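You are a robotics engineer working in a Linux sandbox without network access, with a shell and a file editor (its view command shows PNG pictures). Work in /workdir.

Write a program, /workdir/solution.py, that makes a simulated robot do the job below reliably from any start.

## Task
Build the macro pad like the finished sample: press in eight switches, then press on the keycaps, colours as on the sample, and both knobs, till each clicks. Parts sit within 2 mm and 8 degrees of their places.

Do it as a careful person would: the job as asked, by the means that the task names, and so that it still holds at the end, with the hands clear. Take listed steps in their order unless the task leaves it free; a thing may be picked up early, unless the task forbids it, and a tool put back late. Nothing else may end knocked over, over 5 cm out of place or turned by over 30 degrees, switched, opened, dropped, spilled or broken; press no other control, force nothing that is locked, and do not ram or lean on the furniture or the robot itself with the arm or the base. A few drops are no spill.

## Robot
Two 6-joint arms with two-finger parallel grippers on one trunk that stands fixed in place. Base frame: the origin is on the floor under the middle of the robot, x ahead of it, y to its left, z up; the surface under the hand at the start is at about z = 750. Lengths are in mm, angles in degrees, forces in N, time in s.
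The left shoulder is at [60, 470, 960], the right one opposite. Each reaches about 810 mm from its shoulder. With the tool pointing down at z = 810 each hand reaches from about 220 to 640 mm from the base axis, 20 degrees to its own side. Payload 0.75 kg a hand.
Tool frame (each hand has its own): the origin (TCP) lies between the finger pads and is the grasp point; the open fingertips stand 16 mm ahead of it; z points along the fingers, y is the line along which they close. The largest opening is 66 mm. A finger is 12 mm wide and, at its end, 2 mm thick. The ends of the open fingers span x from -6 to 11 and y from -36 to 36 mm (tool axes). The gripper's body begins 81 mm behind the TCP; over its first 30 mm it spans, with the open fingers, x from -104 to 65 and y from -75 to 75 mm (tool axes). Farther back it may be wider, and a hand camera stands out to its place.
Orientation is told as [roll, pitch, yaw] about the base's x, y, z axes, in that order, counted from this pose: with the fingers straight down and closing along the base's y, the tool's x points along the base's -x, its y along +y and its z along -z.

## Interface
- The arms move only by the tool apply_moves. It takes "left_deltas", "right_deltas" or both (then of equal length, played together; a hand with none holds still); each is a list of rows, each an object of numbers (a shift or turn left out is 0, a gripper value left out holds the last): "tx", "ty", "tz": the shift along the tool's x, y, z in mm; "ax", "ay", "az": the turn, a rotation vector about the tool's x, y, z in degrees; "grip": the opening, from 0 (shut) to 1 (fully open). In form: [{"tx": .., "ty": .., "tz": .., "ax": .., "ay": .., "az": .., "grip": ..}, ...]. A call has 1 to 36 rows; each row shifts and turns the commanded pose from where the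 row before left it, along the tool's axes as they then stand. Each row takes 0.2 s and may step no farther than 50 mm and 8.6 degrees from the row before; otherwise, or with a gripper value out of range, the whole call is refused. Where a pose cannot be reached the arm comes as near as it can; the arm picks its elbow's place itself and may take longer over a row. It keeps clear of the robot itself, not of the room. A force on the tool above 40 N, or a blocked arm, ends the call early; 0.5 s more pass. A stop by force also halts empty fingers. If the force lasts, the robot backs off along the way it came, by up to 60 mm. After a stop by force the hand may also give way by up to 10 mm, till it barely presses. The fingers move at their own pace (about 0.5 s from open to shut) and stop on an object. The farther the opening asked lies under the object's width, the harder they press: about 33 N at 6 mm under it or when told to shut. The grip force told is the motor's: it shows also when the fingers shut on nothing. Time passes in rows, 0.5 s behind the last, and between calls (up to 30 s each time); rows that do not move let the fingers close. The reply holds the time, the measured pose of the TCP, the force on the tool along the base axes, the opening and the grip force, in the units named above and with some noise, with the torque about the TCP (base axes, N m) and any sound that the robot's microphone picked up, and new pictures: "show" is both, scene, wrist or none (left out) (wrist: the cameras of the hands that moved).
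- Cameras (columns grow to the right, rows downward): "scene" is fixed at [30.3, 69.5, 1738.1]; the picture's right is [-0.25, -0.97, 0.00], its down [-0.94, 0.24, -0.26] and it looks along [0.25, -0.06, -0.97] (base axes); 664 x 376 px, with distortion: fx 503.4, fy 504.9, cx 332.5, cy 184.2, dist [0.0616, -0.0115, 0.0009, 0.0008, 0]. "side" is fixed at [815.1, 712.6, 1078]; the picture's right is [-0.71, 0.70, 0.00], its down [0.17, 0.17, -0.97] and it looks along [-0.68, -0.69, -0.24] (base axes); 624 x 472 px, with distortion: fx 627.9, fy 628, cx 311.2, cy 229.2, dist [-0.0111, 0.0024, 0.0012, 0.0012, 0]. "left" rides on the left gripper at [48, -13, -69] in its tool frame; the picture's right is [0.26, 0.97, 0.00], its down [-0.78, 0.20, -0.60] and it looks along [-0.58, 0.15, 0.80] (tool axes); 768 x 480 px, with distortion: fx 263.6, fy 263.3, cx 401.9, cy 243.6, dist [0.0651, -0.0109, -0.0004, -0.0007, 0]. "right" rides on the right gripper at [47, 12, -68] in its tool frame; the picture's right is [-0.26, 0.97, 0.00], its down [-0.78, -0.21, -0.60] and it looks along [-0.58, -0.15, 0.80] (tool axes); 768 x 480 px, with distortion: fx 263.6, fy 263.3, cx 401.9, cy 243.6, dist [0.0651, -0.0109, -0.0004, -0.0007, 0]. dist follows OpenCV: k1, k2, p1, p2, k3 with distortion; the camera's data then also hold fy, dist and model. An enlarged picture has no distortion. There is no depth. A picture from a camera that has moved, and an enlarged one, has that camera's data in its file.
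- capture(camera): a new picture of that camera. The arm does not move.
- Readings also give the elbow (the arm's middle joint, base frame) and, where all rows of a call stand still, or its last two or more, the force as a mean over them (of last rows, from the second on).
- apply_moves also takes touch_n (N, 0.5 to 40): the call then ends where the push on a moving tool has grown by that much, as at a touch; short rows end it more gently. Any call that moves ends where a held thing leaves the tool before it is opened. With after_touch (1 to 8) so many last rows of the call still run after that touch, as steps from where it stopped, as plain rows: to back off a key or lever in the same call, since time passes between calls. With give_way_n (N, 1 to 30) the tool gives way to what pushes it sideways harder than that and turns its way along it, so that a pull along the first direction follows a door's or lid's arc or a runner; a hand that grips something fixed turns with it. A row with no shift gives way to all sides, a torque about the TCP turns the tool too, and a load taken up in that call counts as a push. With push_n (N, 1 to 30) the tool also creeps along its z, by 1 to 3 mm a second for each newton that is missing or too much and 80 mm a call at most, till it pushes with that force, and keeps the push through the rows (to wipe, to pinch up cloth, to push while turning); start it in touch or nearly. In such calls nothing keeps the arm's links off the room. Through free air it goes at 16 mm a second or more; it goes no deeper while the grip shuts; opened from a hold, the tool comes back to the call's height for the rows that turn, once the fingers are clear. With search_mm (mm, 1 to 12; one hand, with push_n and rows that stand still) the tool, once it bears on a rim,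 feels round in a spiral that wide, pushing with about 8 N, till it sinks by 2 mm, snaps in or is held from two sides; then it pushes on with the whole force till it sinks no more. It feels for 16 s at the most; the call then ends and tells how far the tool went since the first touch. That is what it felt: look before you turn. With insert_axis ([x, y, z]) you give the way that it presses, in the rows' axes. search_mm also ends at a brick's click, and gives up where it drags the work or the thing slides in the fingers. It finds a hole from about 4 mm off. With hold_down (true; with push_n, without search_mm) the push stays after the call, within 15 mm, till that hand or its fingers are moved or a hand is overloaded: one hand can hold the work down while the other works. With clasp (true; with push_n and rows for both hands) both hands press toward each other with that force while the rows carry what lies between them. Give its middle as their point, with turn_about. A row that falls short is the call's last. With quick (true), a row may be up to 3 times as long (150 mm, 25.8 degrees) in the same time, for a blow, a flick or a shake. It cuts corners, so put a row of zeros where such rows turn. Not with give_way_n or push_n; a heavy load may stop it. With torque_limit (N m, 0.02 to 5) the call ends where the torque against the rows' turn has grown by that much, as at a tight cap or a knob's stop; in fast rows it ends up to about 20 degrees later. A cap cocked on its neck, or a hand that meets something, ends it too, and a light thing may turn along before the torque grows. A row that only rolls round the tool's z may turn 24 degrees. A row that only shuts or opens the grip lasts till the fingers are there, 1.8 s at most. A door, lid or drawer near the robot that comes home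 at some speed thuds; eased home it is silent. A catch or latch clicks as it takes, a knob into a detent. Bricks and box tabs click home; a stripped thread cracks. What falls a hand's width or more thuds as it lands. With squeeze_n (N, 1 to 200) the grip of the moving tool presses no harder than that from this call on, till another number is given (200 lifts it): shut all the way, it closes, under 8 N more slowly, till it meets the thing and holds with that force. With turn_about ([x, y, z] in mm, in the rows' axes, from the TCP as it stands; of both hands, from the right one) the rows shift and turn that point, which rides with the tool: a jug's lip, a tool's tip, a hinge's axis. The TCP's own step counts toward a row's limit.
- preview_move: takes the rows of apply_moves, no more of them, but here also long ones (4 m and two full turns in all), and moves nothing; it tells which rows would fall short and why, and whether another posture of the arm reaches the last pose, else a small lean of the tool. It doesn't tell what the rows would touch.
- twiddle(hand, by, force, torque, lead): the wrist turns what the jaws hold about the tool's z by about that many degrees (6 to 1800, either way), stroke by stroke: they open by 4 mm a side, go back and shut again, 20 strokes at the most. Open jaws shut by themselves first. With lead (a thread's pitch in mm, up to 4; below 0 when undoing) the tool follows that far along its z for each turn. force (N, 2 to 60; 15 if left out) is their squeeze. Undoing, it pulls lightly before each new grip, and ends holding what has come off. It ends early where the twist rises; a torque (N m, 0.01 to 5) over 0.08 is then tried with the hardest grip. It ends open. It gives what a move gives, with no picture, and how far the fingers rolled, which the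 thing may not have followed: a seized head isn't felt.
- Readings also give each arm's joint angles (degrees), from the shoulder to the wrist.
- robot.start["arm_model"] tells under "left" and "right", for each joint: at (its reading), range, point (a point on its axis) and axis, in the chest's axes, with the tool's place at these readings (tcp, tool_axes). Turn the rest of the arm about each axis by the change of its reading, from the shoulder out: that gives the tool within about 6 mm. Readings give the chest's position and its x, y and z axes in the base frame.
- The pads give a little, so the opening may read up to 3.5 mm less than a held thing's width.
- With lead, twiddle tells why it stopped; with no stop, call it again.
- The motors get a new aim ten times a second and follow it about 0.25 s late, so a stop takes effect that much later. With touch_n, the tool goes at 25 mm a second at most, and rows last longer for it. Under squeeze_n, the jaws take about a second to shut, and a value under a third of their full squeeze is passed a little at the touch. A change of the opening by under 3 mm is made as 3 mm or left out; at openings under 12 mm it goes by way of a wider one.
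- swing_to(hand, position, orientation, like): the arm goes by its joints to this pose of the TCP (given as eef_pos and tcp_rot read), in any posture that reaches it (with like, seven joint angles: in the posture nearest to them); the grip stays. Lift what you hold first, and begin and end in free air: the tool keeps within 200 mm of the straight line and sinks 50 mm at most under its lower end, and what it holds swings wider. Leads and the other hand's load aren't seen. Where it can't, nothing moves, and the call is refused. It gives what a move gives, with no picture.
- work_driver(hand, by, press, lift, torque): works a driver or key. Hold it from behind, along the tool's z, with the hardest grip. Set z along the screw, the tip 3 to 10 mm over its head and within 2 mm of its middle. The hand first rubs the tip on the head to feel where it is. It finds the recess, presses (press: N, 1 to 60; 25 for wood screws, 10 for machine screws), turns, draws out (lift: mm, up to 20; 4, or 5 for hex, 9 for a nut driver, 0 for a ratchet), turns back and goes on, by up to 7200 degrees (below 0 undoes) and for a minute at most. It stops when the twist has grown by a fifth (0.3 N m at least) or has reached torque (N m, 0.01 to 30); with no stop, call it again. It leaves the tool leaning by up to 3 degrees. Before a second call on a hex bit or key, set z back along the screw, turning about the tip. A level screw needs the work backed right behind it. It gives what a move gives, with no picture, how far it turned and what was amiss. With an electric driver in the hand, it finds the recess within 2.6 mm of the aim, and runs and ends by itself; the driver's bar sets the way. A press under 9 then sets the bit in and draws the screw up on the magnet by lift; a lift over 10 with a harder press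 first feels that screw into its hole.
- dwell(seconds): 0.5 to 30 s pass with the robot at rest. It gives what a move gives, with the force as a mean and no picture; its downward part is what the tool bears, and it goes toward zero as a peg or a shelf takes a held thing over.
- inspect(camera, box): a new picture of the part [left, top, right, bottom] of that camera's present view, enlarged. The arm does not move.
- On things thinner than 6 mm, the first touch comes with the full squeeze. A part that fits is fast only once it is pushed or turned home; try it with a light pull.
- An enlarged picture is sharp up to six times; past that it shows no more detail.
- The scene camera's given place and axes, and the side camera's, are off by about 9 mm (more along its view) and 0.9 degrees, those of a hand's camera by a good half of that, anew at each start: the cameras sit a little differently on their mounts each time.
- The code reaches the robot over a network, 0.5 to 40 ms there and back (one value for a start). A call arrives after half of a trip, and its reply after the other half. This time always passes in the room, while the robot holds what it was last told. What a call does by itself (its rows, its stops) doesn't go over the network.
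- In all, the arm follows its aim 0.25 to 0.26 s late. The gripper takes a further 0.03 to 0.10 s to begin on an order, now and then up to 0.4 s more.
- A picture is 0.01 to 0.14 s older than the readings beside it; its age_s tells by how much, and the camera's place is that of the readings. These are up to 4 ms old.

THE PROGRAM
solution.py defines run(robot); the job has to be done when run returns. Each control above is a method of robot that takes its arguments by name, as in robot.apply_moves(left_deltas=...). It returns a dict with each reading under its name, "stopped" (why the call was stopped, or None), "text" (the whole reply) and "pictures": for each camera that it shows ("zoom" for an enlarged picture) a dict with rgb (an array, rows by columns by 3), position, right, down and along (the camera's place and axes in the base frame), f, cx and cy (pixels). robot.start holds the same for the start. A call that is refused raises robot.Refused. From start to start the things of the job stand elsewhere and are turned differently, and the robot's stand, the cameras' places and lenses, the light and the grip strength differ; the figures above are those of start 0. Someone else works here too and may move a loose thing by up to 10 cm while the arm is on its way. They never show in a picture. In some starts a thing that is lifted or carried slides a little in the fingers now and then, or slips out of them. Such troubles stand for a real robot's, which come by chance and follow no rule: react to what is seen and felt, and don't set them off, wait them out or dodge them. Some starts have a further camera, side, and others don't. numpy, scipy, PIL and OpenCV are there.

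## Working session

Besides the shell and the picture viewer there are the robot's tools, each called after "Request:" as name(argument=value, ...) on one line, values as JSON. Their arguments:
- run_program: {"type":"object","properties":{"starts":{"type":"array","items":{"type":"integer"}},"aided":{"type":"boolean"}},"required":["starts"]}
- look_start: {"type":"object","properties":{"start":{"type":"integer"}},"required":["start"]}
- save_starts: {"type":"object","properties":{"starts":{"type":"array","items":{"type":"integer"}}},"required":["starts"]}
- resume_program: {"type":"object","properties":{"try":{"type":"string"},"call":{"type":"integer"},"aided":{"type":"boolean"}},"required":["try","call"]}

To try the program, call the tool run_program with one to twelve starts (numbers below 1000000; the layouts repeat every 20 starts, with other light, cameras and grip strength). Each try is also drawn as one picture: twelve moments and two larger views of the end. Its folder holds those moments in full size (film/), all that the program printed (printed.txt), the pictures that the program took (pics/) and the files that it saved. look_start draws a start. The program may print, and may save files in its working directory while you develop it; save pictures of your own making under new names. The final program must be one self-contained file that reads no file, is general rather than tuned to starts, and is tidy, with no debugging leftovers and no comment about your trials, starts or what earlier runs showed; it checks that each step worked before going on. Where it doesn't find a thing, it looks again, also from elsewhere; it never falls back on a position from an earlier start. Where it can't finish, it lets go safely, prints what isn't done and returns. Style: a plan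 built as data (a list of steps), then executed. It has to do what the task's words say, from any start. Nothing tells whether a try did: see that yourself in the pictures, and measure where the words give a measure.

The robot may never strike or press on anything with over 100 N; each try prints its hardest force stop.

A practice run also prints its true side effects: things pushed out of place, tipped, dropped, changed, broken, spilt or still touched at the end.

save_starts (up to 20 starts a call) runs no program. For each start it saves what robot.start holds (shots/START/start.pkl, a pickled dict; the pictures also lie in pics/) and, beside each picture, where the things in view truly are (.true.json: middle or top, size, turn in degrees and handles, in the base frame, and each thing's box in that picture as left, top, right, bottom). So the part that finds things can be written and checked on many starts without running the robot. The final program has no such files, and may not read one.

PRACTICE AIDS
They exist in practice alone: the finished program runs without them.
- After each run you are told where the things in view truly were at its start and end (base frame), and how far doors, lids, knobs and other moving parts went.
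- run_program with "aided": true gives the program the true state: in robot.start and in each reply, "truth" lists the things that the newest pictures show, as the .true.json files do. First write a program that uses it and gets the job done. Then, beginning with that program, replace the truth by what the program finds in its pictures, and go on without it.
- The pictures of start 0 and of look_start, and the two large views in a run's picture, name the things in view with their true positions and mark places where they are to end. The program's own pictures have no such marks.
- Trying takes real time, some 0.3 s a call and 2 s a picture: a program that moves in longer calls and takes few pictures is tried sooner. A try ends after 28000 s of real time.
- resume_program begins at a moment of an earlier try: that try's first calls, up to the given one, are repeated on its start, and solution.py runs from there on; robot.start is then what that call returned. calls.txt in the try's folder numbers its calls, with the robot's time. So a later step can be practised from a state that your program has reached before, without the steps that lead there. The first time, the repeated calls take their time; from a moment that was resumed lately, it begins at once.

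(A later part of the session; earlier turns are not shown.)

```bash
cd /workdir && cat src/80_job.py; cat dev/dbg.py dev/trace.py; cat dev/lg.sh
```

```text
# ---------------------------------------------------------------- doing the job

HANDOVER = 7.0  # the strain that it is worth to spare a part the way by the other hand
TOO_AWKWARD = 60.0
MIDDLE = np.array([330.0, 0.0, DESK])  # where both hands reach
NUDGES = [(0, 0), (0, 0), (0.9, 0), (-0.9, 0), (0, 0.8), (0, -0.8)]  # of the aim, for each try at a seat
PRESSES = (3, 6, 9, 12, 16, 20, 25, 30)


@dataclass
class Load:
    """A part in a hand."""
    arm: Arm
    part: Part
    pose: np.ndarray  # in the tool's frame
    origin: np.ndarray  # the tool's pose when it took the part

    def blockers(self):
        return [(self.part.shape, self.arm.tool @ self.pose)]

    @property
    def foot(self):
        """The middle of the part's underside, in the tool's frame."""
        return self.pose[:3, 3]

    @property
    def held(self):
        width = HANDLING[self.part.shape].width
        return width - 5 < self.arm.opening < width + 2


class Job:
    def __init__(self, robot):
        self.bench = Bench(robot)
        self.load = None
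        self.heard = 0  # the clicks that came before the last part was brought to its seat
        self.silent = []  # the seats whose parts sit flush without having clicked

    # ------------------------------------------------ the steps of the plan

    def calibrate(self):
        self.bench.calibrate()

    def read_sample(self):
        self.bench.colours = self.bench.read_colours(SAMPLE)

    def find_parts(self):
        self.bench.search(ALL_SEATS)

    def mount(self, seat):
        """Bring a part to the seat and press it till it clicks."""
        if seat not in self.bench.filled:
            self.pick(*self.fetch(seat))
            self.insert(seat)
        if not self.clicked:
            self.press(seat)

    def compare(self):
        """See that the pad looks like the sample."""
        unlike = np.linalg.norm(self.bench.read_colours(CASE) - self.bench.colours, axis=1) > SAME_COLOUR
        if unlike.any():
            raise Trouble(f"caps {(np.flatnonzero(unlike) + 1).tolist()} don't look like the sample's")

    def withdraw(self):
        for arm in self.bench.arms:
            arm.park()

    def recover(self):
        """After trouble: lift the hands clear, and put back what is held."""
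        for arm in self.bench.arms:
            arm.rise()
        load = self.load
        if load and load.held:
            self.set_down(load.origin)
        elif load:
            here, back = load.arm.tool[:3, 3], gap(load.arm.tool, load.origin)[:3]
            self.bench.lose(load.part, here + min(0.5 * norm(back), 60) * unit(back))
            self.load = None

    # ------------------------------------------------ getting a part into the hand

    def fetch(self, seat):
        """Choose a part and a route to the seat. If need be, the part is set upright or handed over first."""
        bench, shape = self.bench, seat.shape
        for _ in range(8):
            bench.search([seat])
            parts = [part for part in bench.loose if bench.suits(part, seat)]
            if not parts:
                raise Lost(f"no part was found for {seat}")
            parts = [part for part in parts if part.setbacks < 3] or parts
            parts = [part for part in parts if bench.floor(part.centre) > DESK and part.setbacks < 2] or parts
            if not any(stands(part.pose) for part in parts):
                self.tip_over(min(parts, key=lambda part: part.setbacks))
                continue
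            around = [(SAMPLE, bench.pads[SAMPLE]), *bench.mounted()]
            ends = ways(bench.arms, shape, seat.turns(bench.pads[CASE]), NARROW, around)
            offers = []
            for part in filter(lambda part: stands(part.pose), parts):
                starts = ways(bench.arms, shape, all_sides(shape, part.pose), WIDE, bench.obstacles(part))
                direct = best_route(starts, ends, 2)
                detour = easiest(starts) + 2 * easiest(ends) + HANDOVER * 3 ** part.handovers
                offers.append((min(direct.strain, detour) + 5 * part.setbacks, part, direct, detour, starts))
            total, part, direct, detour, starts = min(offers, key=lambda offer: offer[0])
            part.setbacks += 1
            if not np.isfinite(total):
                raise Unreachable(f"no hand can bring a part to {seat}")
            if direct.strain <= detour:
                return part, direct
            self.hand_over(part, starts, ends)
        raise Trouble(f"no part could be made ready for {seat}")

    def hand_over(self, part, starts, ends):
        """Stand a part where it can be taken with the grasp that its seat calls for."""
        bench, shape = self.bench, part.shape
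        arm = bench.use(min(starts, key=lambda key: starts[key][0])[0])
        offers = []
        for worry, spot in bench.free_spots(arm, MIDDLE, bench.arms):
            for yaw in [0] if shape is KNOB else [0, 30, 60]:
                there = ways(bench.arms, shape, all_sides(shape, flat_pose(spot, yaw)), WIDE, bench.obstacles(part))
                route = best_route(starts, there)
                offers.append((worry + route.strain + best_route(there, ends, 2).strain, route))
        total, route = min(offers, key=lambda offer: offer[0], default=(np.inf, None))
        part.handovers += 1
        if not np.isfinite(total):
            raise Unreachable(f"there is no place to hand a {shape.name} over")
        self.pick(part, route)
        self.set_down(route.end @ hold(shape, route.lean))
        part.setbacks = 0

    def tip_over(self, part):
        """Take a fallen part with the hand leaning one way and let it go leaning the other, to turn it a quarter."""
        bench, shape = self.bench, part.shape
        opening, obstacles, offers = HANDLING[shape].width + WIDE, bench.obstacles(part), []
        for arm, start, (lean, then) in itertools.product(bench.arms, all_sides(shape, part.pose), TIPPING_LEANS):
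            after = hold(shape, then) @ inv(start @ hold(shape, lean)) @ part.pose
            if lean == then or after[2, 2] > part.pose[2, 2] + 0.3:
                effort = strain(arm, start @ hold(shape, lean), opening, obstacles) + 40 * (lean == then)
                offers.append((effort, Route(effort, arm, lean, start, None), then))
        offers = sorted((offer for offer in offers if np.isfinite(offer[0])), key=lambda offer: offer[0])
        part.setbacks += 1
        if not offers:
            raise Unreachable(f"no hand can take the fallen {shape.name}")
        _, route, then = offers[min(part.setbacks, len(offers)) - 1]
        near = np.clip(part.centre, MIDDLE - [0, 150, 0], MIDDLE + [60, 350, 0])
        ends = [(worry, flat_pose(spot + 3 * UP, yaw) @ hold(shape, then)) for worry, spot
                in bench.free_spots(bench.use(route.arm), near, [route.arm]) for yaw in range(0, 360, 30)]
        total, end = min(((worry + strain(route.arm, T, opening, obstacles), T) for worry, T in ends),
                         key=lambda offer: offer[0], default=(np.inf, None))
        if not np.isfinite(total):
            raise Unreachable(f"there is no place to tip a {shape.name} over")
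        self.pick(part, route)
        self.set_down(end)
        part.setbacks = 0

    def confirm(self, arm, part):
        """See from close by that the part is still there, and that it is what it seemed."""
        shape, before = part.shape, part.pose
        guesses = [before, *tilted(shape, before, 18, 6)]
        if shape is KNOB:
            guesses.append(before @ pose(2 * shape.centre, rot([180, 0, 0])))
        view, fit = self.bench.see(arm, shape, guesses, reach=7, depths=(-3, 0, 3) if shape is KNOB else (0,))
        other_cap = shape is CAP and (lettering(view, fit.pose) > 0.06 or norm(hue(view, fit.pose) - part.colour) > 0.7)
        if margin(shape, fit) < -0.08 or other_cap:
            self.bench.lose(part, part.centre)
            raise Lost(f"the {shape.name} isn't where it was seen")
        part.pose = fit.pose
        if angle(before[:3, 2], fit.pose[:3, 2]) > 40:
            raise Trouble(f"the {shape.name} lies another way than it seemed")

    def grasp_pose(self, part, route):
        """The tool's pose for taking a part, with the fingertips clear of what it stands on."""
        T = grasp_frame(part.shape, part.pose, yaw_of(route.start)) @ hold(part.shape, route.lean)
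        lowest = apply(T, finger_points(HANDLING[part.shape].width + WIDE))[:, 2].min()
        return shifted(T, max(0.0, self.bench.floor(part.centre) + 1.5 - lowest) * UP)

    def pick(self, part, route):
        arm, shape = self.bench.use(route.arm), part.shape
        arm.travel(arm.posture(shifted(self.grasp_pose(part, route), 30 * UP)), HIGH, grip=HANDLING[shape].width + WIDE)
        self.confirm(arm, part)
        arm.go(shifted(self.grasp_pose(part, route), 12 * UP), fine=True)
        for attempt in range(5):
            _, fit = self.bench.see(arm, shape, [part.pose])
            if margin(shape, fit) < -0.2:
                raise Lost(f"the {shape.name} isn't seen between the fingers")
            part.pose = fit.pose
            grasp = self.grasp_pose(part, route)
            miss = gap(arm.tool, grasp)
            if attempt == 4 or norm(miss[:2]) < 2.0 and abs(miss[2]) < 0.9 + 0.2 * attempt:
                break
            arm.go(*[shifted(grasp, 8 * UP)] * (attempt > 0), grasp, fine=True)
        arm.set_grip(0, squeeze_n=SQUEEZE)
        held = inv(arm.tool) @ (squared(shape, part.pose, yaw_of(route.start)) if stands(part.pose) else part.pose)
        load = Load(arm, part, shifted(held, [0, -apply(held, shape.centre)[1], 0]), arm.tool)
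        if not load.held:
            arm.set_grip(HANDLING[shape].width + WIDE)
            raise Trouble(f"the fingers didn't close on the {shape.name}'s sides")
        self.load, part.setbacks = load, 1
        self.bench.loose.remove(part)

    def see_load(self):
        """Measure how the part sits in the fingers."""
        load, shape = self.load, self.load.part.shape
        middle = load.arm.tool @ load.pose @ pose(shape.centre)
        for turns, reach in (((0,), 2.0), ((0, -15, 15, -30, 30), 6.0)):
            guesses = [middle @ pose(0, rot([0, turn, 0])) @ pose(-shape.centre) for turn in turns]
            _, fit = self.bench.see(load.arm, shape, guesses, reach=reach, depths=(0,) if reach < 3 else (-3, 0, 3))
            if fit.score > SURE[shape] - 0.08:
                break
        if fit.score < SURE[shape] - 0.2 or not load.held:
            raise Lost(f"the {shape.name} isn't seen in the fingers")
        load.pose = inv(load.arm.tool) @ fit.pose

    def let_go(self):
        """Take the weight off the part, open the fingers a little, and rise."""
        arm = self.load.arm
        arm.send([arm.aim_for(arm.q, 0)])
        opening, self.load = arm.opening, None
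        arm.set_grip(opening + NARROW)
        arm.go(shifted(arm.tool, 10 * UP), shifted(arm.tool, 30 * UP), pace=15)

    def set_down(self, T):
        """Lower the tool through the pose T until its part touches down, and let the part go."""
        load, arm, part = self.load, self.load.arm, self.load.part
        points = np.vstack([apply(load.pose, part.shape.corners), finger_points(arm.opening)])
        lowest = points[apply(T, points)[:, 2].argmin()]
        floor = self.bench.floor(apply(T, lowest))
        T = shifted(T, (floor - apply(T, lowest)[2]) * UP)
        arm.travel(arm.posture(shifted(T, 25 * UP)), LOW)
        arm.go(shifted(T, 8 * UP), fine=True)
        arm.lower(lowest, floor - 1, 2, 4)
        part.pose = arm.tool @ load.pose
        if angle(part.pose[:3, 2], UP) < 10:
            self.bench.loose.append(part)
        else:
            self.bench.lose(part, part.centre)
        self.let_go()

    # ------------------------------------------------ getting it home

    @property
    def clicked(self):
        return self.bench.clicks > self.heard

    def seat_goal(self, seat):
        """The turn of the seat that suits the way the part is held."""
        load = self.load
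        now = load.arm.tool @ load.pose
        options = [(strain(load.arm, P @ inv(load.pose), load.arm.opening, []) + angle(P[:3, 0], now[:3, 0]) / 40, P)
                   for P in seat.turns(self.bench.pads[CASE])]
        effort, goal = min(options, key=lambda way: way[0])
        if effort > TOO_AWKWARD:
            raise Unreachable(f"{seat} can't be reached with the part held like this")
        return goal

    def insert(self, seat):
        """Lower the held part into its seat, and let it go only once it has gone in."""
        load, arm, rim = self.load, self.load.arm, HANDLING[seat.shape].rim
        hovering, self.heard = False, self.bench.clicks
        for nudge in NUDGES:
            if not hovering:
                arm.travel(arm.posture(shifted(self.seat_goal(seat), (rim + 30) * UP) @ inv(load.pose)), LOW)
            self.see_load()
            hovering = self.bench.see_case(arm, load.blockers)
            if hovering:
                goal = self.seat_goal(seat) @ pose([*nudge, 0])
                self.descend(arm, goal @ inv(load.pose), load.foot, rim - 0.5, 0.55)
                if self.push_in(goal):
                    self.bench.filled[seat] = load.part
                    self.let_go()
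                    return
                arm.go(shifted(arm.tool, 12 * UP), pace=15)
        raise Trouble(f"the part doesn't go into {seat}")

    @staticmethod
    def descend(arm, T, point, height, slack):
        """Hover just over the tool's pose T, so that on lowering its point passes that high over where it is at T."""
        spot = apply(T, point) + height * UP
        drop = arm.drop(point)
        arm.go(shifted(T, height * UP - 3 * drop), fine=True)
        arm.line_up(point, spot, 3, slack * np.array([1, 1, 1.1, 1.25, 1.5, 1.75, 2]))

    def push_in(self, goal):
        """Lower the held part toward its place and lean on it; returns whether it has found its way in."""
        load, arm, handling = self.load, self.load.arm, HANDLING[self.load.part.shape]

        def height():
            return apply(arm.tool, load.foot)[2] - goal[2, 3]

        with contextlib.suppress(Trouble):
            arm.lower(load.foot, goal[2, 3] + handling.rim - 2.5, 0, 3)
            arm.lower(load.foot, goal[2, 3] + height() - 1.5, 3)
            if load.part.shape is KNOB and height() < handling.entered:
                arm.go(shifted(goal, UP) @ inv(load.pose), pace=3)
            for force in handling.pushes:
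                if self.clicked or force > 9 and height() > handling.entered:
                    break
                arm.lower(load.foot, np.inf, force)
        if not (self.clicked or load.held):
            raise Lost(f"the {load.part.shape.name} has left the fingers")
        return self.clicked or height() < handling.entered

    def pressing_way(self, seat, turn):
        """The arm, the tool's turn and its tip for pressing a part; if it does, as the hand is now but for a turn."""
        bench = self.bench
        top = apply(seat.pose(bench.pads[CASE]), seat.shape.height * UP)
        around, offers = [(SAMPLE, bench.pads[SAMPLE]), *bench.mounted(seat)], []
        for arm, lean, yaw in itertools.product(bench.arms, LEANS, range(-180, 180, 30)):
            R, tip = tool_turn(yaw_of(arm.tool) + 180 + turn + yaw, lean), fingertip(lean)
            effort = strain(arm, pose(top - R @ tip, R), 0, around) + abs(lean) / 20
            offers.append((effort + abs(yaw) / 60 + 3 * arm.parked, arm, R, tip))
        return min(offers, key=lambda offer: offer[0])[1:]

    def press(self, seat):
        """Press a part that rests in its seat home with the shut fingertips."""
        bench, shape = self.bench, seat.shape
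        for turn, highest in ((0, 3.8), (0, 3.0), (90, 2.2), (-90, 2.2)):
            arm, R, tip = self.pressing_way(seat, turn)
            above = pose(apply(seat.pose(bench.pads[CASE]), (shape.height + 22) * UP) - R @ tip, R)
            offset = gap(bench.use(arm).tool, above)
            if norm(offset[:3]) > 15 or norm(offset[3:]) > 10:
                arm.travel(arm.posture(above), LOW, grip=HANDLING[shape].width + NARROW)
            if not bench.see_case(arm):
                raise Lost("the case has been moved")
            self.check_seated(arm, seat, highest)
            top = apply(seat.pose(bench.pads[CASE]), shape.height * UP)
            arm.go(pose(top + 16 * UP - R @ tip, R), grip=0, squeeze_n=10)
            self.descend(arm, pose(top - R @ tip, R), tip, 3.5, 1.0)
            with contextlib.suppress(Trouble):
                arm.lower(tip, top[2] + 1, 0, 3)
                for force in itertools.takewhile(lambda _: not self.clicked, PRESSES):
                    arm.lower(tip, np.inf, force)
            arm.go(shifted(arm.tool, 30 * UP), pace=15)
            if self.clicked:
                return
            arm.set_grip(HANDLING[shape].width + NARROW)
        self.silent.append(seat)

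    def check_seated(self, arm, seat, highest):
        """A part that doesn't rest squarely in its seat counts as a loose one again."""
        bench, shape = self.bench, seat.shape
        rest = seat.pose(bench.pads[CASE])
        beside = [(other, T) for other, T in bench.mounted() if norm(gap(T, rest)[:2]) > 1]
        _, fit = bench.see(arm, shape, [rest, shifted(rest, 2.5 * UP)], beside, 4)
        off = apply(inv(rest), fit.pose[:3, 3])
        if fit.score < SURE[shape] - 0.1 or norm(off[:2]) > 2 or off[2] > highest:
            bench.lose(bench.filled.pop(seat), rest[:3, 3])
            raise Trouble(f"the part doesn't sit in {seat}")


@dataclass
class Step:
    title: str
    action: object  # a method of Job
    arguments: tuple = ()
    tries: int = 3


PLAN = [Step("calibrate the hands", Job.calibrate),
        Step("read the sample's colours", Job.read_sample),
        Step("find the parts", Job.find_parts),
        *[Step(f"press home {seat}", Job.mount, (seat,), 10) for seat in ALL_SEATS],
        Step("compare the pad with the sample", Job.compare)]
ENDING = [Step("put down what is held", Job.recover), Step("take the hands away", Job.withdraw)]


def carry_out(job, step):
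    """Try a step until it works; returns whether it did."""
    for attempt in range(step.tries):
        try:
            if attempt:
                job.recover()
            step.action(job, *step.arguments)
            return True
        except (Trouble, np.linalg.LinAlgError) as trouble:
            print(f"{step.title}: {trouble}")
    return False


def run(robot):
    job = Job(robot)
    left = list(itertools.dropwhile(lambda step: carry_out(job, step), PLAN))
    left += [step for step in ENDING if not carry_out(job, step)]
    undone = [f"hear {seat} click" for seat in job.silent] + [step.title for step in left]
    print("Not done: " + "; ".join(undone) if undone else "The macro pad is built.")


# ---- dev layer
import sys,pickle,time
sys.stdout=open('log.txt','w',buffering=1)
np.set_printoptions(suppress=True,linewidth=220,precision=2)
_N=[0]
def snap(view,items,txt='',blockers=(),keep=True,more=''):
    im=view.rgb[...,::-1].copy()
    for k,(shape,T) in enumerate(items):
        rows=shape.samples(T,view.eye); P=apply(T,rows[:,:3]); P=P[~view.covered(P,[b for b in blockers if b[1] is not T])]
        for u in view.project(P):
            if abs(u).max()<5000: cv2.circle(im,(int(u[0]*16),int(u[1]*16)),15,[(0,255,0),(255,0,255),(255,255,0)][k%3],-1,cv2.LINE_AA,4)
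    _N[0]+=1; txt=f'{_N[0]} '+txt
    cv2.putText(im,txt,(3,18),0,.6,(0,0,0),3);cv2.putText(im,txt,(3,18),0,.6,(255,255,0))
    cv2.imwrite(f's{_N[0]:03d}.jpg',im)
    if keep: pickle.dump(dict(pic=dict(rgb=view.rgb,f=view.f,cx=view.centre[0],cy=view.centre[1]),camera=view.camera,items=[(s.name,T) for s,T in items],blockers=[(s.name,T) for s,T in blockers],txt=txt),open(f's{_N[0]:03d}.pkl','wb'))
    print('  snap',txt,more)
def extra(reply):
    return ' | '.join(l for l in reply['text'].split('\n') if not l.startswith(('left','right','chest','t:')))

# ---- dev tracing
import functools,traceback
_J=[None]; _T=[0.0]; _F={}
CAP_T=1500
class Capped(Exception): pass
def now(): return _T[0]
def fmt(T): return f'{T[:3,3].round(1)} yaw {yaw_of(T):.0f} tilt {angle(T[:3,2],UP):.0f}'
def wrap_(cls,name,before=None,after=None):
    old=cls.__dict__[name]; static=isinstance(old,staticmethod); fn=old.__func__ if static else old
    @functools.wraps(fn)
    def new(*a,**k):
        if before: before(*a,**k)
        r=fn(*a,**k)
        if after: after(r,*a,**k)
        return r
    setattr(cls,name,staticmethod(new) if static else new)
wrap_(Job,'__init__',after=lambda r,s,robot:_J.__setitem__(0,s))
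_calls=[0]
def _call(reply,s,control,**k):
    _calls[0]+=1
    if 't' in reply: _T[0]=reply['t']
    if s.side+'_ft_force' in reply: _F[s.side]=np.array(reply[s.side+'_ft_force'])
    e=[l for l in reply['text'].split('\n') if l.startswith('heard')]
    if e or reply['stopped']: print('   !!',now(),e,reply['stopped'],s.tool[:3,3].round())
    if now()>CAP_T: raise Capped()
wrap_(Arm,'call',after=_call)
wrap_(Arm,'resync',before=lambda s:print('   resync',s.side,now(),sys._getframe(3).f_code.co_name))
def _cal(r,s,arm): print('calibrated',arm.side,'t',now(),'n',len(arm.chain.sightings),'misfit',round(arm.chain.misfit,1),arm.chain.errors[:12])
wrap_(Bench,'calibrate_arm',after=_cal)
wrap_(Bench,'calibrate',after=lambda r,s:print('pads',{k.name:fmt(v) for k,v in s.pads.items()},'frame',gap(pose(),s.arms[0].chain.frame)))
wrap_(Bench,'read_colours',after=lambda r,s,pad:print('colours',r.round(2).tolist()))
def _srch(r,s,seats):
    if len(seats)>1:
        print('search done t',now(),'lacking',[str(x) for x in s.lacking(seats)])
        for p in s.loose: print('   ',p.shape.name,fmt(p.pose),'m %.2f'%p.margin,p.colour if p.shape is CAP else '')
wrap_(Bench,'search',after=_srch)
wrap_(Bench,'scan',before=lambda s,c,d,t,th:print('scan',np.round(c),d,t,th,'t',now(),'loose',len(s.loose)))
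_ident=identify
def identify(view,point,floor,blockers,astray=(),*a,**k):
    sh,f=_ident(view,point,floor,blockers,astray,*a,**k)
    if astray or _J[0].bench.filled: snap(view,[(sh,f.pose)],f'id {sh.name} {f.score:.2f} v{f.visible:.2f} {f.pose[:3,3].round()} t{angle(f.pose[:3,2],UP):.0f}',blockers,more=f'at {np.round(point)} fl {floor}')
    return sh,f
_spots=spots
def spots(view,centre,half,*a):
    r=_spots(view,centre,half,*a)
    if a: snap(view,[(KNOB,flat_pose(p-KNOB.centre)) for p,m in r[:14]],'spots',more=str(np.round(centre)))
    return r
def _see(r,s,arm,shape,guesses,blockers=(),*a,**k):
    v,f=r; who=sys._getframe(2).f_code.co_name
    snap(v,[(shape,f.pose)],f'{who} {shape.name} {f.score:.2f} v{f.visible:.2f}',arm.fingers+list(blockers),keep=margin(shape,f)<0 or not stands(f.pose),more=f'{fmt(f.pose)} moved {gap(guesses[0],f.pose).round(1)} t {now()}')
wrap_(Bench,'see',after=_see)
_learn=Chain.learn
def learn(s,q,view,shape,fit,mark):
    b=_J[0].bench
    _learn(s,q,view,shape,fit,mark)
    if b.colours is not None and len(b.colours): snap(view,[(shape,fit.pose)],f'{shape.name} {fit.score:.2f} v{fit.visible:.2f}',b.mounted(),keep=fit.score<.45,more=f'{fmt(fit.pose)} moved {gap(b.pads[CASE],fit.pose).round(2)} sd {np.sqrt(np.diag(fit.spread)).round(2)}')
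    else: snap(view,[(shape,fit.pose)],f'cal {shape.name} {fit.score:.2f} v{fit.visible:.2f}',keep=False,more=f'{fmt(fit.pose)} misfit {s.misfit:.1f}')
Chain.learn=learn
wrap_(Bench,'find_pad_again',before=lambda s,arm,shape,*a:(snap(arm.look(),[(shape,s.pads[shape])],'LOST PAD')),after=lambda r,s,arm,shape,*a:print('FOUND PAD',fmt(s.pads[shape])))
wrap_(Job,'pick',before=lambda s,p,r:print(f'PICK {p.shape.name} {fmt(p.pose)} by {r.arm.side} lean {r.lean} yaw {yaw_of(r.start):.0f} strain {r.strain:.1f} t {now()} call {_calls[0]}'),after=lambda _,s,p,r:print('   held',s.load.arm.opening,(s.load.pose[:3,3]-inv(hold(p.shape,r.lean))[:3,3]).round(1),'t',now()))
wrap_(Job,'set_down',before=lambda s,T:print('PUT',T[:3,3].round(),'lean %.0f'%angle(T[:3,2],-UP),'part',fmt(T@s.load.pose),'t',now()))
_tr=[0]
def _rec(s):
    if sys._getframe(3).f_code.co_name=='<listcomp>' and not s.load: return
    _tr[0]+=1; print('RECOVER t',now(),'call',_calls[0],[(a.tool[:3,3].round(),a.opening) for a in s.bench.arms])
    if _tr[0]>12: raise Capped()
wrap_(Job,'recover',before=_rec)
_seat=[None]
wrap_(Job,'insert',before=lambda s,seat:(_seat.__setitem__(0,seat),print('INSERT',seat,'t',now())))
wrap_(Job,'press',before=lambda s,seat:(_seat.__setitem__(0,seat),print('PRESS',seat,'t',now())))
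def _low(r,s,point,level,force=0,steps=2):
    who=sys._getframe(2).f_code.co_name; p=apply(s.tool,point)
    if who!='set_down': p=apply(inv(_seat[0].pose(_J[0].bench.pads[CASE])),p)
    print(f'     F{force} at {p[0]:.2f} {p[1]:.2f} {p[2]:.2f} f {_F[s.side]} op {s.opening}')
wrap_(Arm,'lower',after=_low)
_t=[0]
def _lu(r,s,point,spot,height,slacks):
    p=apply(s.tool,point); print(f'     lined miss {(p+(p[2]-spot[2])*s.drop(point)-spot)[:2].round(2)} h {p[2]-spot[2]:.1f} tries {(now()-_t[0])/1.7:.1f} stretch {s.chain.stretch(s.tool):.0f} tilt {angle(s.tool[:3,2],-UP):.0f}')
wrap_(Arm,'line_up',before=lambda s,*a:_t.__setitem__(0,now()),after=_lu)
wrap_(Bench,'free_spots',after=lambda r,s,*a:print('spots',[(round(float(w),1),p[:2].round().tolist()) for w,p in r]))
_run=run
def run(robot):
    try: _run(robot)
    except Capped: print('CAPPED')
    except Exception: print(traceback.format_exc()); raise
    print('END t',now(),'calls',_calls[0],'clicks',_J[0].bench.clicks)
#!/bin/bash
# summary of a run's logs
for d in runs/$1*; do echo "=== $d"; grep -v "snap \|^     \|^scan\|^    [a-z]\|resync\|^   held\|^INSERT\|^PRESS\|^PICK\|^PUT\|^spots\|heard: snap'\] None\|^colours" $d/log.txt | cut -c1-${2:-170} | tail -${3:-30}; done
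```

```bash
cd /workdir && grep -n "" runs/029_start13/log.txt | awk -F: '$1>=1' | grep -n "t 4[0-9][0-9]\." | head -3; awk '/INSERT switch 5/{f=1} f' runs/029_start13/log.txt | cut -c1-200 | head -150
```

```text
231:231:PRESS switch 5 t 414.1
233:233:  snap 102 check_seated switch 0.36 v1.00 [484.8  98.9 766. ] yaw -81 tilt 11 moved [  0.8   0.3   2.9  -0.6 -10.6   4.8] t 416.1
235:235:RECOVER t 416.1 call 353 [(array([484., 102., 815.]), 20.5), (array([ 269., -470., 1006.]), 66.0)]
INSERT switch 5 t 280.8
  snap 53 see_load switch 0.45 v0.81 [481.4  99.6 794.1] yaw 93 tilt 4 moved [-0.4  1.6 -0.4  4.   0.9 -0.1] t 284.1
  snap 54 case 0.61 v0.46 [460.7  51.4 768.3] yaw -86 tilt 0 moved [-0.17 -0.07  0.76  0.43 -0.76 -0.06] sd [0.08 0.08 0.25 0.31 0.27 0.12]
     lined miss [ 0.24 -0.36] h 3.0 tries 3.1 stretch 544 tilt 13
     F0 at 0.69 0.82 3.96 f [-5.9  3.8  4.7] op 14.5
     F3 at 0.66 0.59 3.83 f [-7.   7.2  7.7] op 14.5
     F6 at 0.66 0.69 3.93 f [-5.2  4.9 10.3] op 14.5
PRESS switch 5 t 297.5
  snap 55 case 0.62 v0.44 [460.6  51.2 767.5] yaw -86 tilt 0 moved [-0.06 -0.28 -0.86 -0.02  0.13  0.05] sd [0.08 0.08 0.25 0.33 0.29 0.15]
  snap 56 check_seated switch 0.49 v1.00 [484.9  95.1 765.4] yaw -84 tilt 17 moved [  0.3  -2.7   3.  -17.2  -1.    2. ] t 297.5
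press home switch 5: the part doesn't sit in switch 5
RECOVER t 297.5 call 276 [(array([485.,  98., 818.]), 20.5), (array([ 269., -470., 1006.]), 66.0)]
scan [485.  98. 762.] 200 15 True t 297.5 loose 13
  snap 57 spots [485.  98. 760.]
  snap 58 id switch 0.28 v1.00 [546. 115. 764.] t131 at [548. 120. 759.] fl 750.0
  snap 59 id switch 0.18 v0.95 [518.  29. 763.] t144 at [521.  27. 759.] fl 750.0
  snap 60 id switch 0.20 v1.00 [571. 110. 761.] t107 at [560. 103. 759.] fl 750.0
  snap 61 id switch 0.01 v0.93 [536. 178. 752.] t0 at [541. 179. 759.] fl 750.0
  snap 62 id switch 0.65 v1.00 [435.  39. 765.] t1 at [435.  40. 777.] fl 768.0
  snap 63 id switch 0.65 v1.00 [435.  39. 765.] t1 at [435.  40. 777.] fl 778.0
  snap 64 id switch 0.62 v1.00 [431.  95. 765.] t1 at [432.  96. 777.] fl 768.0
  snap 65 id switch 0.62 v1.00 [431.  95. 765.] t1 at [432.  96. 777.] fl 778.0
  snap 66 id switch 0.65 v1.00 [434.  58. 765.] t1 at [434.  58. 777.] fl 768.0
  snap 67 id switch 0.65 v1.00 [434.  58. 765.] t1 at [434.  58. 777.] fl 778.0
  snap 68 id switch 0.67 v1.00 [432.  76. 765.] t1 at [433.  77. 777.] fl 768.0
  snap 69 id switch 0.67 v1.00 [432.  76. 765.] t1 at [433.  77. 777.] fl 778.0
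  snap 70 id switch 0.66 v1.00 [485.  95. 769.] t23 at [486.  98. 777.] fl 768.0
  snap 71 id switch 0.66 v1.00 [485.  95. 769.] t23 at [486.  98. 777.] fl 778.0
PICK switch [484.7  94.7 769.1] yaw 6 tilt 23 by left lean 8 yaw -174 strain 2.8 t 302.4 call 287
  snap 72 confirm switch 0.59 v1.00 [485.2  94.6 767.1] yaw 6 tilt 23 moved [ 0.4 -0.1 -2.   0.1 -0.7  0.3] t 324.4
  snap 73 pick switch 0.57 v1.00 [485.6  94.8 766.9] yaw 6 tilt 23 moved [ 0.4  0.2 -0.2  0.2 -0.1  0.1] t 326.5
  snap 74 pick switch 0.57 v1.00 [485.3  94.6 767. ] yaw 6 tilt 23 moved [-0.3 -0.2  0.1 -0.2  0.  -0.1] t 328.0
   held 14.6 [-1.   0.  -0.7] t 329.0
INSERT switch 5 t 329.0
  snap 75 see_load switch 0.23 v0.77 [486.8  99.6 795.5] yaw 90 tilt 3 moved [ 0.4  0.6 -2.   2.1  3.3 -3.2] t 338.4
  snap 76 see_load switch 0.38 v0.75 [484.7  99.2 795. ] yaw 92 tilt 13 moved [-1.7  0.3 -2.5 -0.3 13.4 -1.7] t 338.4
  snap 77 case 0.56 v0.49 [460.3  51.9 768.3] yaw -86 tilt 0 moved [-0.19  0.8   0.7   0.05  0.02  0.19] sd [0.09 0.08 0.26 0.3  0.28 0.13]
     lined miss [ 0.49 -0.11] h 3.3 tries 3.1 stretch 520 tilt 16
     F0 at -0.17 0.05 2.25 f [-9.9  8.1  1.8] op 14.5
     F3 at -0.17 0.16 2.15 f [-4.6  2.9  7.5] op 14.5
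     F6 at -0.16 0.16 2.06 f [-4.1  4.3  9.5] op 14.4
PRESS switch 5 t 352.2
  snap 78 case 0.62 v0.44 [460.3  51.8 768.4] yaw -86 tilt 0 moved [-0.02 -0.12  0.18  0.01 -0.11  0.1 ] sd [0.08 0.07 0.23 0.31 0.25 0.13]
  snap 79 check_seated switch 0.34 v1.00 [484.1  98.7 765.8] yaw -88 tilt 3 moved [-0.1  0.2  2.4 -2.5 -1.2 -1.6] t 354.4
press home switch 5: the part doesn't sit in switch 5
RECOVER t 354.4 call 312 [(array([483., 104., 815.]), 20.4), (array([ 269., -470., 1006.]), 66.0)]
scan [484.  99. 763.] 200 15 True t 354.4 loose 13
  snap 80 spots [484.  99. 760.]
  snap 81 id switch 0.27 v1.00 [550. 115. 758.] t131 at [547. 120. 759.] fl 750.0
  snap 82 id switch 0.09 v0.79 [512.  24. 750.] t12 at [521.  26. 759.] fl 750.0
  snap 83 id switch 0.20 v1.00 [570. 110. 760.] t99 at [559. 104. 759.] fl 750.0
  snap 84 id switch 0.64 v1.00 [434.  39. 765.] t1 at [434.  40. 777.] fl 768.0
  snap 85 id switch 0.64 v1.00 [434.  39. 765.] t1 at [434.  40. 777.] fl 778.0
  snap 86 id switch 0.63 v1.00 [430.  95. 765.] t1 at [431.  96. 777.] fl 768.0
  snap 87 id switch 0.62 v1.00 [430.  95. 765.] t0 at [431.  96. 777.] fl 778.0
  snap 88 id switch 0.64 v1.00 [433.  57. 765.] t0 at [433.  58. 777.] fl 768.0
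  snap 89 id switch 0.64 v1.00 [433.  57. 765.] t0 at [433.  58. 777.] fl 778.0
  snap 90 id switch 0.67 v1.00 [432.  76. 765.] t1 at [432.  77. 777.] fl 768.0
  snap 91 id switch 0.67 v1.00 [432.  76. 765.] t1 at [432.  77. 777.] fl 778.0
  snap 92 id switch 0.59 v1.00 [484.  97. 768.] t16 at [484. 100. 777.] fl 768.0
  snap 93 id switch 0.64 v1.00 [484.  96. 768.] t21 at [484. 100. 777.] fl 778.0
PICK switch [484.   96.3 768.3] yaw 3 tilt 21 by left lean 8 yaw -177 strain 4.3 t 359.2 call 322
  snap 94 confirm switch 0.57 v1.00 [484.5  96.4 766.5] yaw 3 tilt 21 moved [ 0.5  0.1 -1.8  0.  -0.9  0.3] t 377.4
  snap 95 pick switch 0.55 v1.00 [484.6  96.5 766.7] yaw 3 tilt 21 moved [ 0.1  0.1  0.2 -0.  -0.   0.1] t 379.2
  snap 96 pick switch 0.57 v1.00 [484.4  96.5 766.5] yaw 3 tilt 21 moved [-0.2 -0.  -0.2  0.1  0.  -0. ] t 380.7
  snap 97 pick switch 0.56 v1.00 [484.3  96.3 766.5] yaw 3 tilt 21 moved [-0.2 -0.1  0.   0.1 -0.   0. ] t 382.1
   held 14.5 [ 0.2 -0.  -0.2] t 383.2
INSERT switch 5 t 383.2
  snap 98 see_load switch 0.12 v0.81 [484.7 100.3 798. ] yaw 101 tilt 1 moved [-0.3 -0.1  0.8 -0.9  0.6  7.4] t 392.7
  snap 99 see_load switch 0.56 v0.86 [483.7 109.1 799.9] yaw 94 tilt 17 moved [-1.4  8.7  2.7 16.8  2.8 -0. ] t 392.7
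  snap 100 case 0.62 v0.50 [460.4  51.8 768. ] yaw -86 tilt 0 moved [ 0.05  0.03 -0.43  0.06  0.26  0.11] sd [0.08 0.06 0.2  0.29 0.23 0.12]
     lined miss [0.86 0.6 ] h 2.1 tries 7.2 stretch 520 tilt 25
     F0 at -0.24 1.46 4.36 f [-1.4  2.3  7.2] op 14.5
     F3 at -0.24 1.49 4.37 f [ 2.1 -0.5  9.4] op 14.5
     F6 at -0.25 1.45 4.17 f [ 5.7 -3.8 12.6] op 14.5
PRESS switch 5 t 414.1
  snap 101 case 0.60 v0.44 [460.2  51.8 768. ] yaw -86 tilt 0 moved [-0.16 -0.03  0.01  0.13 -0.14 -0.06] sd [0.09 0.08 0.25 0.33 0.26 0.14]
  snap 102 check_seated switch 0.36 v1.00 [484.8  98.9 766. ] yaw -81 tilt 11 moved [  0.8   0.3   2.9  -0.6 -10.6   4.8] t 416.1
press home switch 5: the part doesn't sit in switch 5
RECOVER t 416.1 call 353 [(array([484., 102., 815.]), 20.5), (array([ 269., -470., 1006.]), 66.0)]
scan [484.  99. 763.] 200 15 True t 417.9 loose 13
  snap 103 spots [484.  99. 760.]
  snap 104 id cap 0.29 v1.00 [551. 115. 758.] t29 at [548. 121. 759.] fl 750.0
  snap 105 id switch 0.10 v0.84 [511.  29. 751.] t11 at [521.  29. 759.] fl 750.0
  snap 106 id switch 0.21 v1.00 [573. 106. 757.] t89 at [559. 105. 759.] fl 750.0
  snap 107 id switch 0.65 v1.00 [434.  39. 765.] t1 at [434.  40. 777.] fl 768.0
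  snap 108 id switch 0.65 v1.00 [434.  39. 765.] t1 at [434.  40. 777.] fl 778.0
  snap 109 id switch 0.63 v1.00 [430.  95. 765.] t1 at [430.  96. 777.] fl 768.0
  snap 110 id switch 0.63 v1.00 [430.  95. 765.] t1 at [430.  96. 777.] fl 778.0
  snap 111 id switch 0.66 v1.00 [433.  58. 765.] t1 at [433.  58. 777.] fl 768.0
  snap 112 id switch 0.66 v1.00 [433.  58. 765.] t1 at [433.  58. 777.] fl 778.0
  snap 113 id switch 0.67 v1.00 [432.  76. 765.] t0 at [432.  77. 777.] fl 768.0
  snap 114 id switch 0.67 v1.00 [432.  76. 765.] t0 at [432.  77. 777.] fl 778.0
  snap 115 id switch 0.68 v1.00 [487.  99. 768.] t21 at [484.  99. 777.] fl 768.0
  snap 116 id switch 0.48 v1.00 [484.  99. 774.] t20 at [484.  99. 777.] fl 778.0
PICK switch [486.6  99.3 768. ] yaw 6 tilt 21 by left lean 8 yaw 96 strain 4.4 t 422.1 call 364
  snap 117 confirm switch 0.62 v1.00 [486.6  99.  766.7] yaw 6 tilt 22 moved [-0.  -0.3 -1.3 -0.4 -0.5 -0.2] t 438.2
  snap 118 pick switch 0.55 v1.00 [486.7  99.3 766.7] yaw 6 tilt 22 moved [ 0.1  0.3 -0.  -0.1 -0.1 -0.1] t 440.0
  snap 119 pick switch 0.57 v1.00 [486.4  99.2 766.6] yaw 6 tilt 22 moved [-0.2 -0.1 -0.1  0.1  0.   0.1] t 441.6
   !! 442.5 [] stopped in row 1 (left hand): the force on the tool passed its limit at 40 N (the readings are from after the stop); the commanded pose is now the measured one [484. 103. 786.]
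press home switch 5: the left hand was stopped in row 1 (left hand): the force on the tool passed its limit at 40 N (the readings are from after the stop); the commanded pose is now the measured one
RECOVER t 442.5 call 371 [(array([484., 103., 786.]), 23.0), (array([ 269., -470., 1006.]), 66.0)]
   resync left 442.5 travel
PICK switch [276.9  95.2 752.6] yaw 87 tilt 0 by left lean 8 yaw -3 strain 2.0 t 444.8 call 373
  snap 120 confirm switch 0.63 v1.00 [276.   97.8 750.2] yaw 88 tilt 0 moved [-0.9  2.6 -2.4  0.1 -0.1  0.3] t 449.6
  snap 121 pick switch 0.66 v1.00 [276.   97.7 750. ] yaw 88 tilt 0 moved [-0.  -0.1 -0.2  0.   0.2  0. ] t 451.5
  snap 122 pick switch 0.68 v1.00 [275.9  97.8 750. ] yaw 88 tilt 0 moved [-0.1  0.2 -0.   0.  -0.3 -0. ] t 452.9
   held 14.5 [-0.6  0.  -0.1] t 453.9
INSERT switch 5 t 453.9
  snap 123 see_load switch 0.56 v0.82 [480.8 101.  791.2] yaw 94 tilt 0 moved [ 0.9  0.   0.1 -0.9 -1.   0.1] t 458.1
  snap 124 case 0.59 v0.45 [459.6  52.4 768.8] yaw -85 tilt 1 moved [-0.57  0.58  0.83 -0.35 -0.39  1.04] sd [0.08 0.07 0.21 0.28 0.25 0.12]
   resync left 458.1 go
   resync left 460.7 line_up
   resync left 463.3 line_up
   resync left 465.8 line_up
   resync left 468.3 line_up
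   resync left 471.0 line_up
   resync left 473.7 line_up
   resync left 476.5 line_up
     lined miss [0.93 2.11] h 9.9 tries 10.9 stretch 557 tilt 8
     F0 at 0.90 3.36 14.21 f [-12.8  15.   34.3] op 14.3
     F3 at 1.03 3.37 14.14 f [-10.7  11.6  31. ] op 14.3
     F6 at 1.03 3.33 14.13 f [-11.8  12.   29.7] op 14.3
   resync left 482.2 go
  snap 125 see_load switch 0.23 v0.88 [482.9  98.4 790.1] yaw 96 tilt 6 moved [-0.7 -0.   2.8  2.3  6.4  2.3] t 484.0
  snap 126 see_load switch 0.54 v0.83 [483.9  99.5 793.6] yaw 94 tilt 23 moved [ 0.3  1.1  6.2 21.9  6.6  1.2] t 484.0
  snap 127 case 0.58 v0.44 [459.7  52.3 768.3] yaw -85 tilt 1 moved [ 0.02 -0.14 -0.44  0.09 -0.08 -0.06] sd [0.08 0.07 0.21 0.29 0.24 0.13]
   resync left 487.3 line_up
   !! 489.5 [] stopped in row 5 (left hand): the force on the tool passed its limit at 40 N (the readings are from after the stop); the commanded pose is now the measured one [486. 102. 799.]
press home switch 5: the left hand was stopped in row 5 (left hand): the force on the tool passed its limit at 40 N (the readings are from after the stop); the commanded pose is now the measured one
RECOVER t 489.5 call 410 [(array([482., 105., 795.]), 14.5), (array([ 269., -470., 1006.]), 66.0)]
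   resync left 489.5 travel
PUT [279.  99. 770.] lean 8 part [278.2 100.1 755. ] yaw -2 tilt 22 t 491.8
   resync left 491.8 travel
   resync left 497.0 go
     F2 at 270.89 97.08 750.15 f [-5.5 13.7 36.4] op 14.4
scan [274. 102. 760.] 200 15 True t 503.8 loose 13
  snap 128 spots [274. 102. 760.]
  snap 129 id switch 0.62 v1.00 [275. 104. 752.] t0 at [274. 104. 759.] fl 750.0
PICK switch [553.9 275.1 754.1] yaw -1 tilt 1 by left lean 8 yaw 89 strain 1.7 t 505.6 call 423
   resync left 505.6 travel
press home switch 5: the left hand fell short
RECOVER t 513.0 call 425 [(array([546., 285., 771.]), 29.5), (array([ 269., -470., 1006.]), 66.0)]
   resync left 513.0 travel
PICK switch [575.4 195.5 752.6] yaw 63 tilt 0 by left lean -8 yaw -27 strain 4.4 t 515.5 call 427
press home switch 5: the left hand fell short
RECOVER t 520.8 call 428 [(array([567., 194., 769.]), 29.4), (array([ 269., -470., 1006.]), 66.0)]
   resync left 520.8 travel
PICK switch [275.2 103.6 751.7] yaw -5 tilt 0 by left lean 8 yaw -5 strain 1.6 t 523.5 call 430
  snap 130 confirm switch 0.70 v0.86 [275.3 103.7 750. ] yaw -5 tilt 0 moved [ 0.2  0.1 -1.6 -0.   0.5  0. ] t 527.2
```

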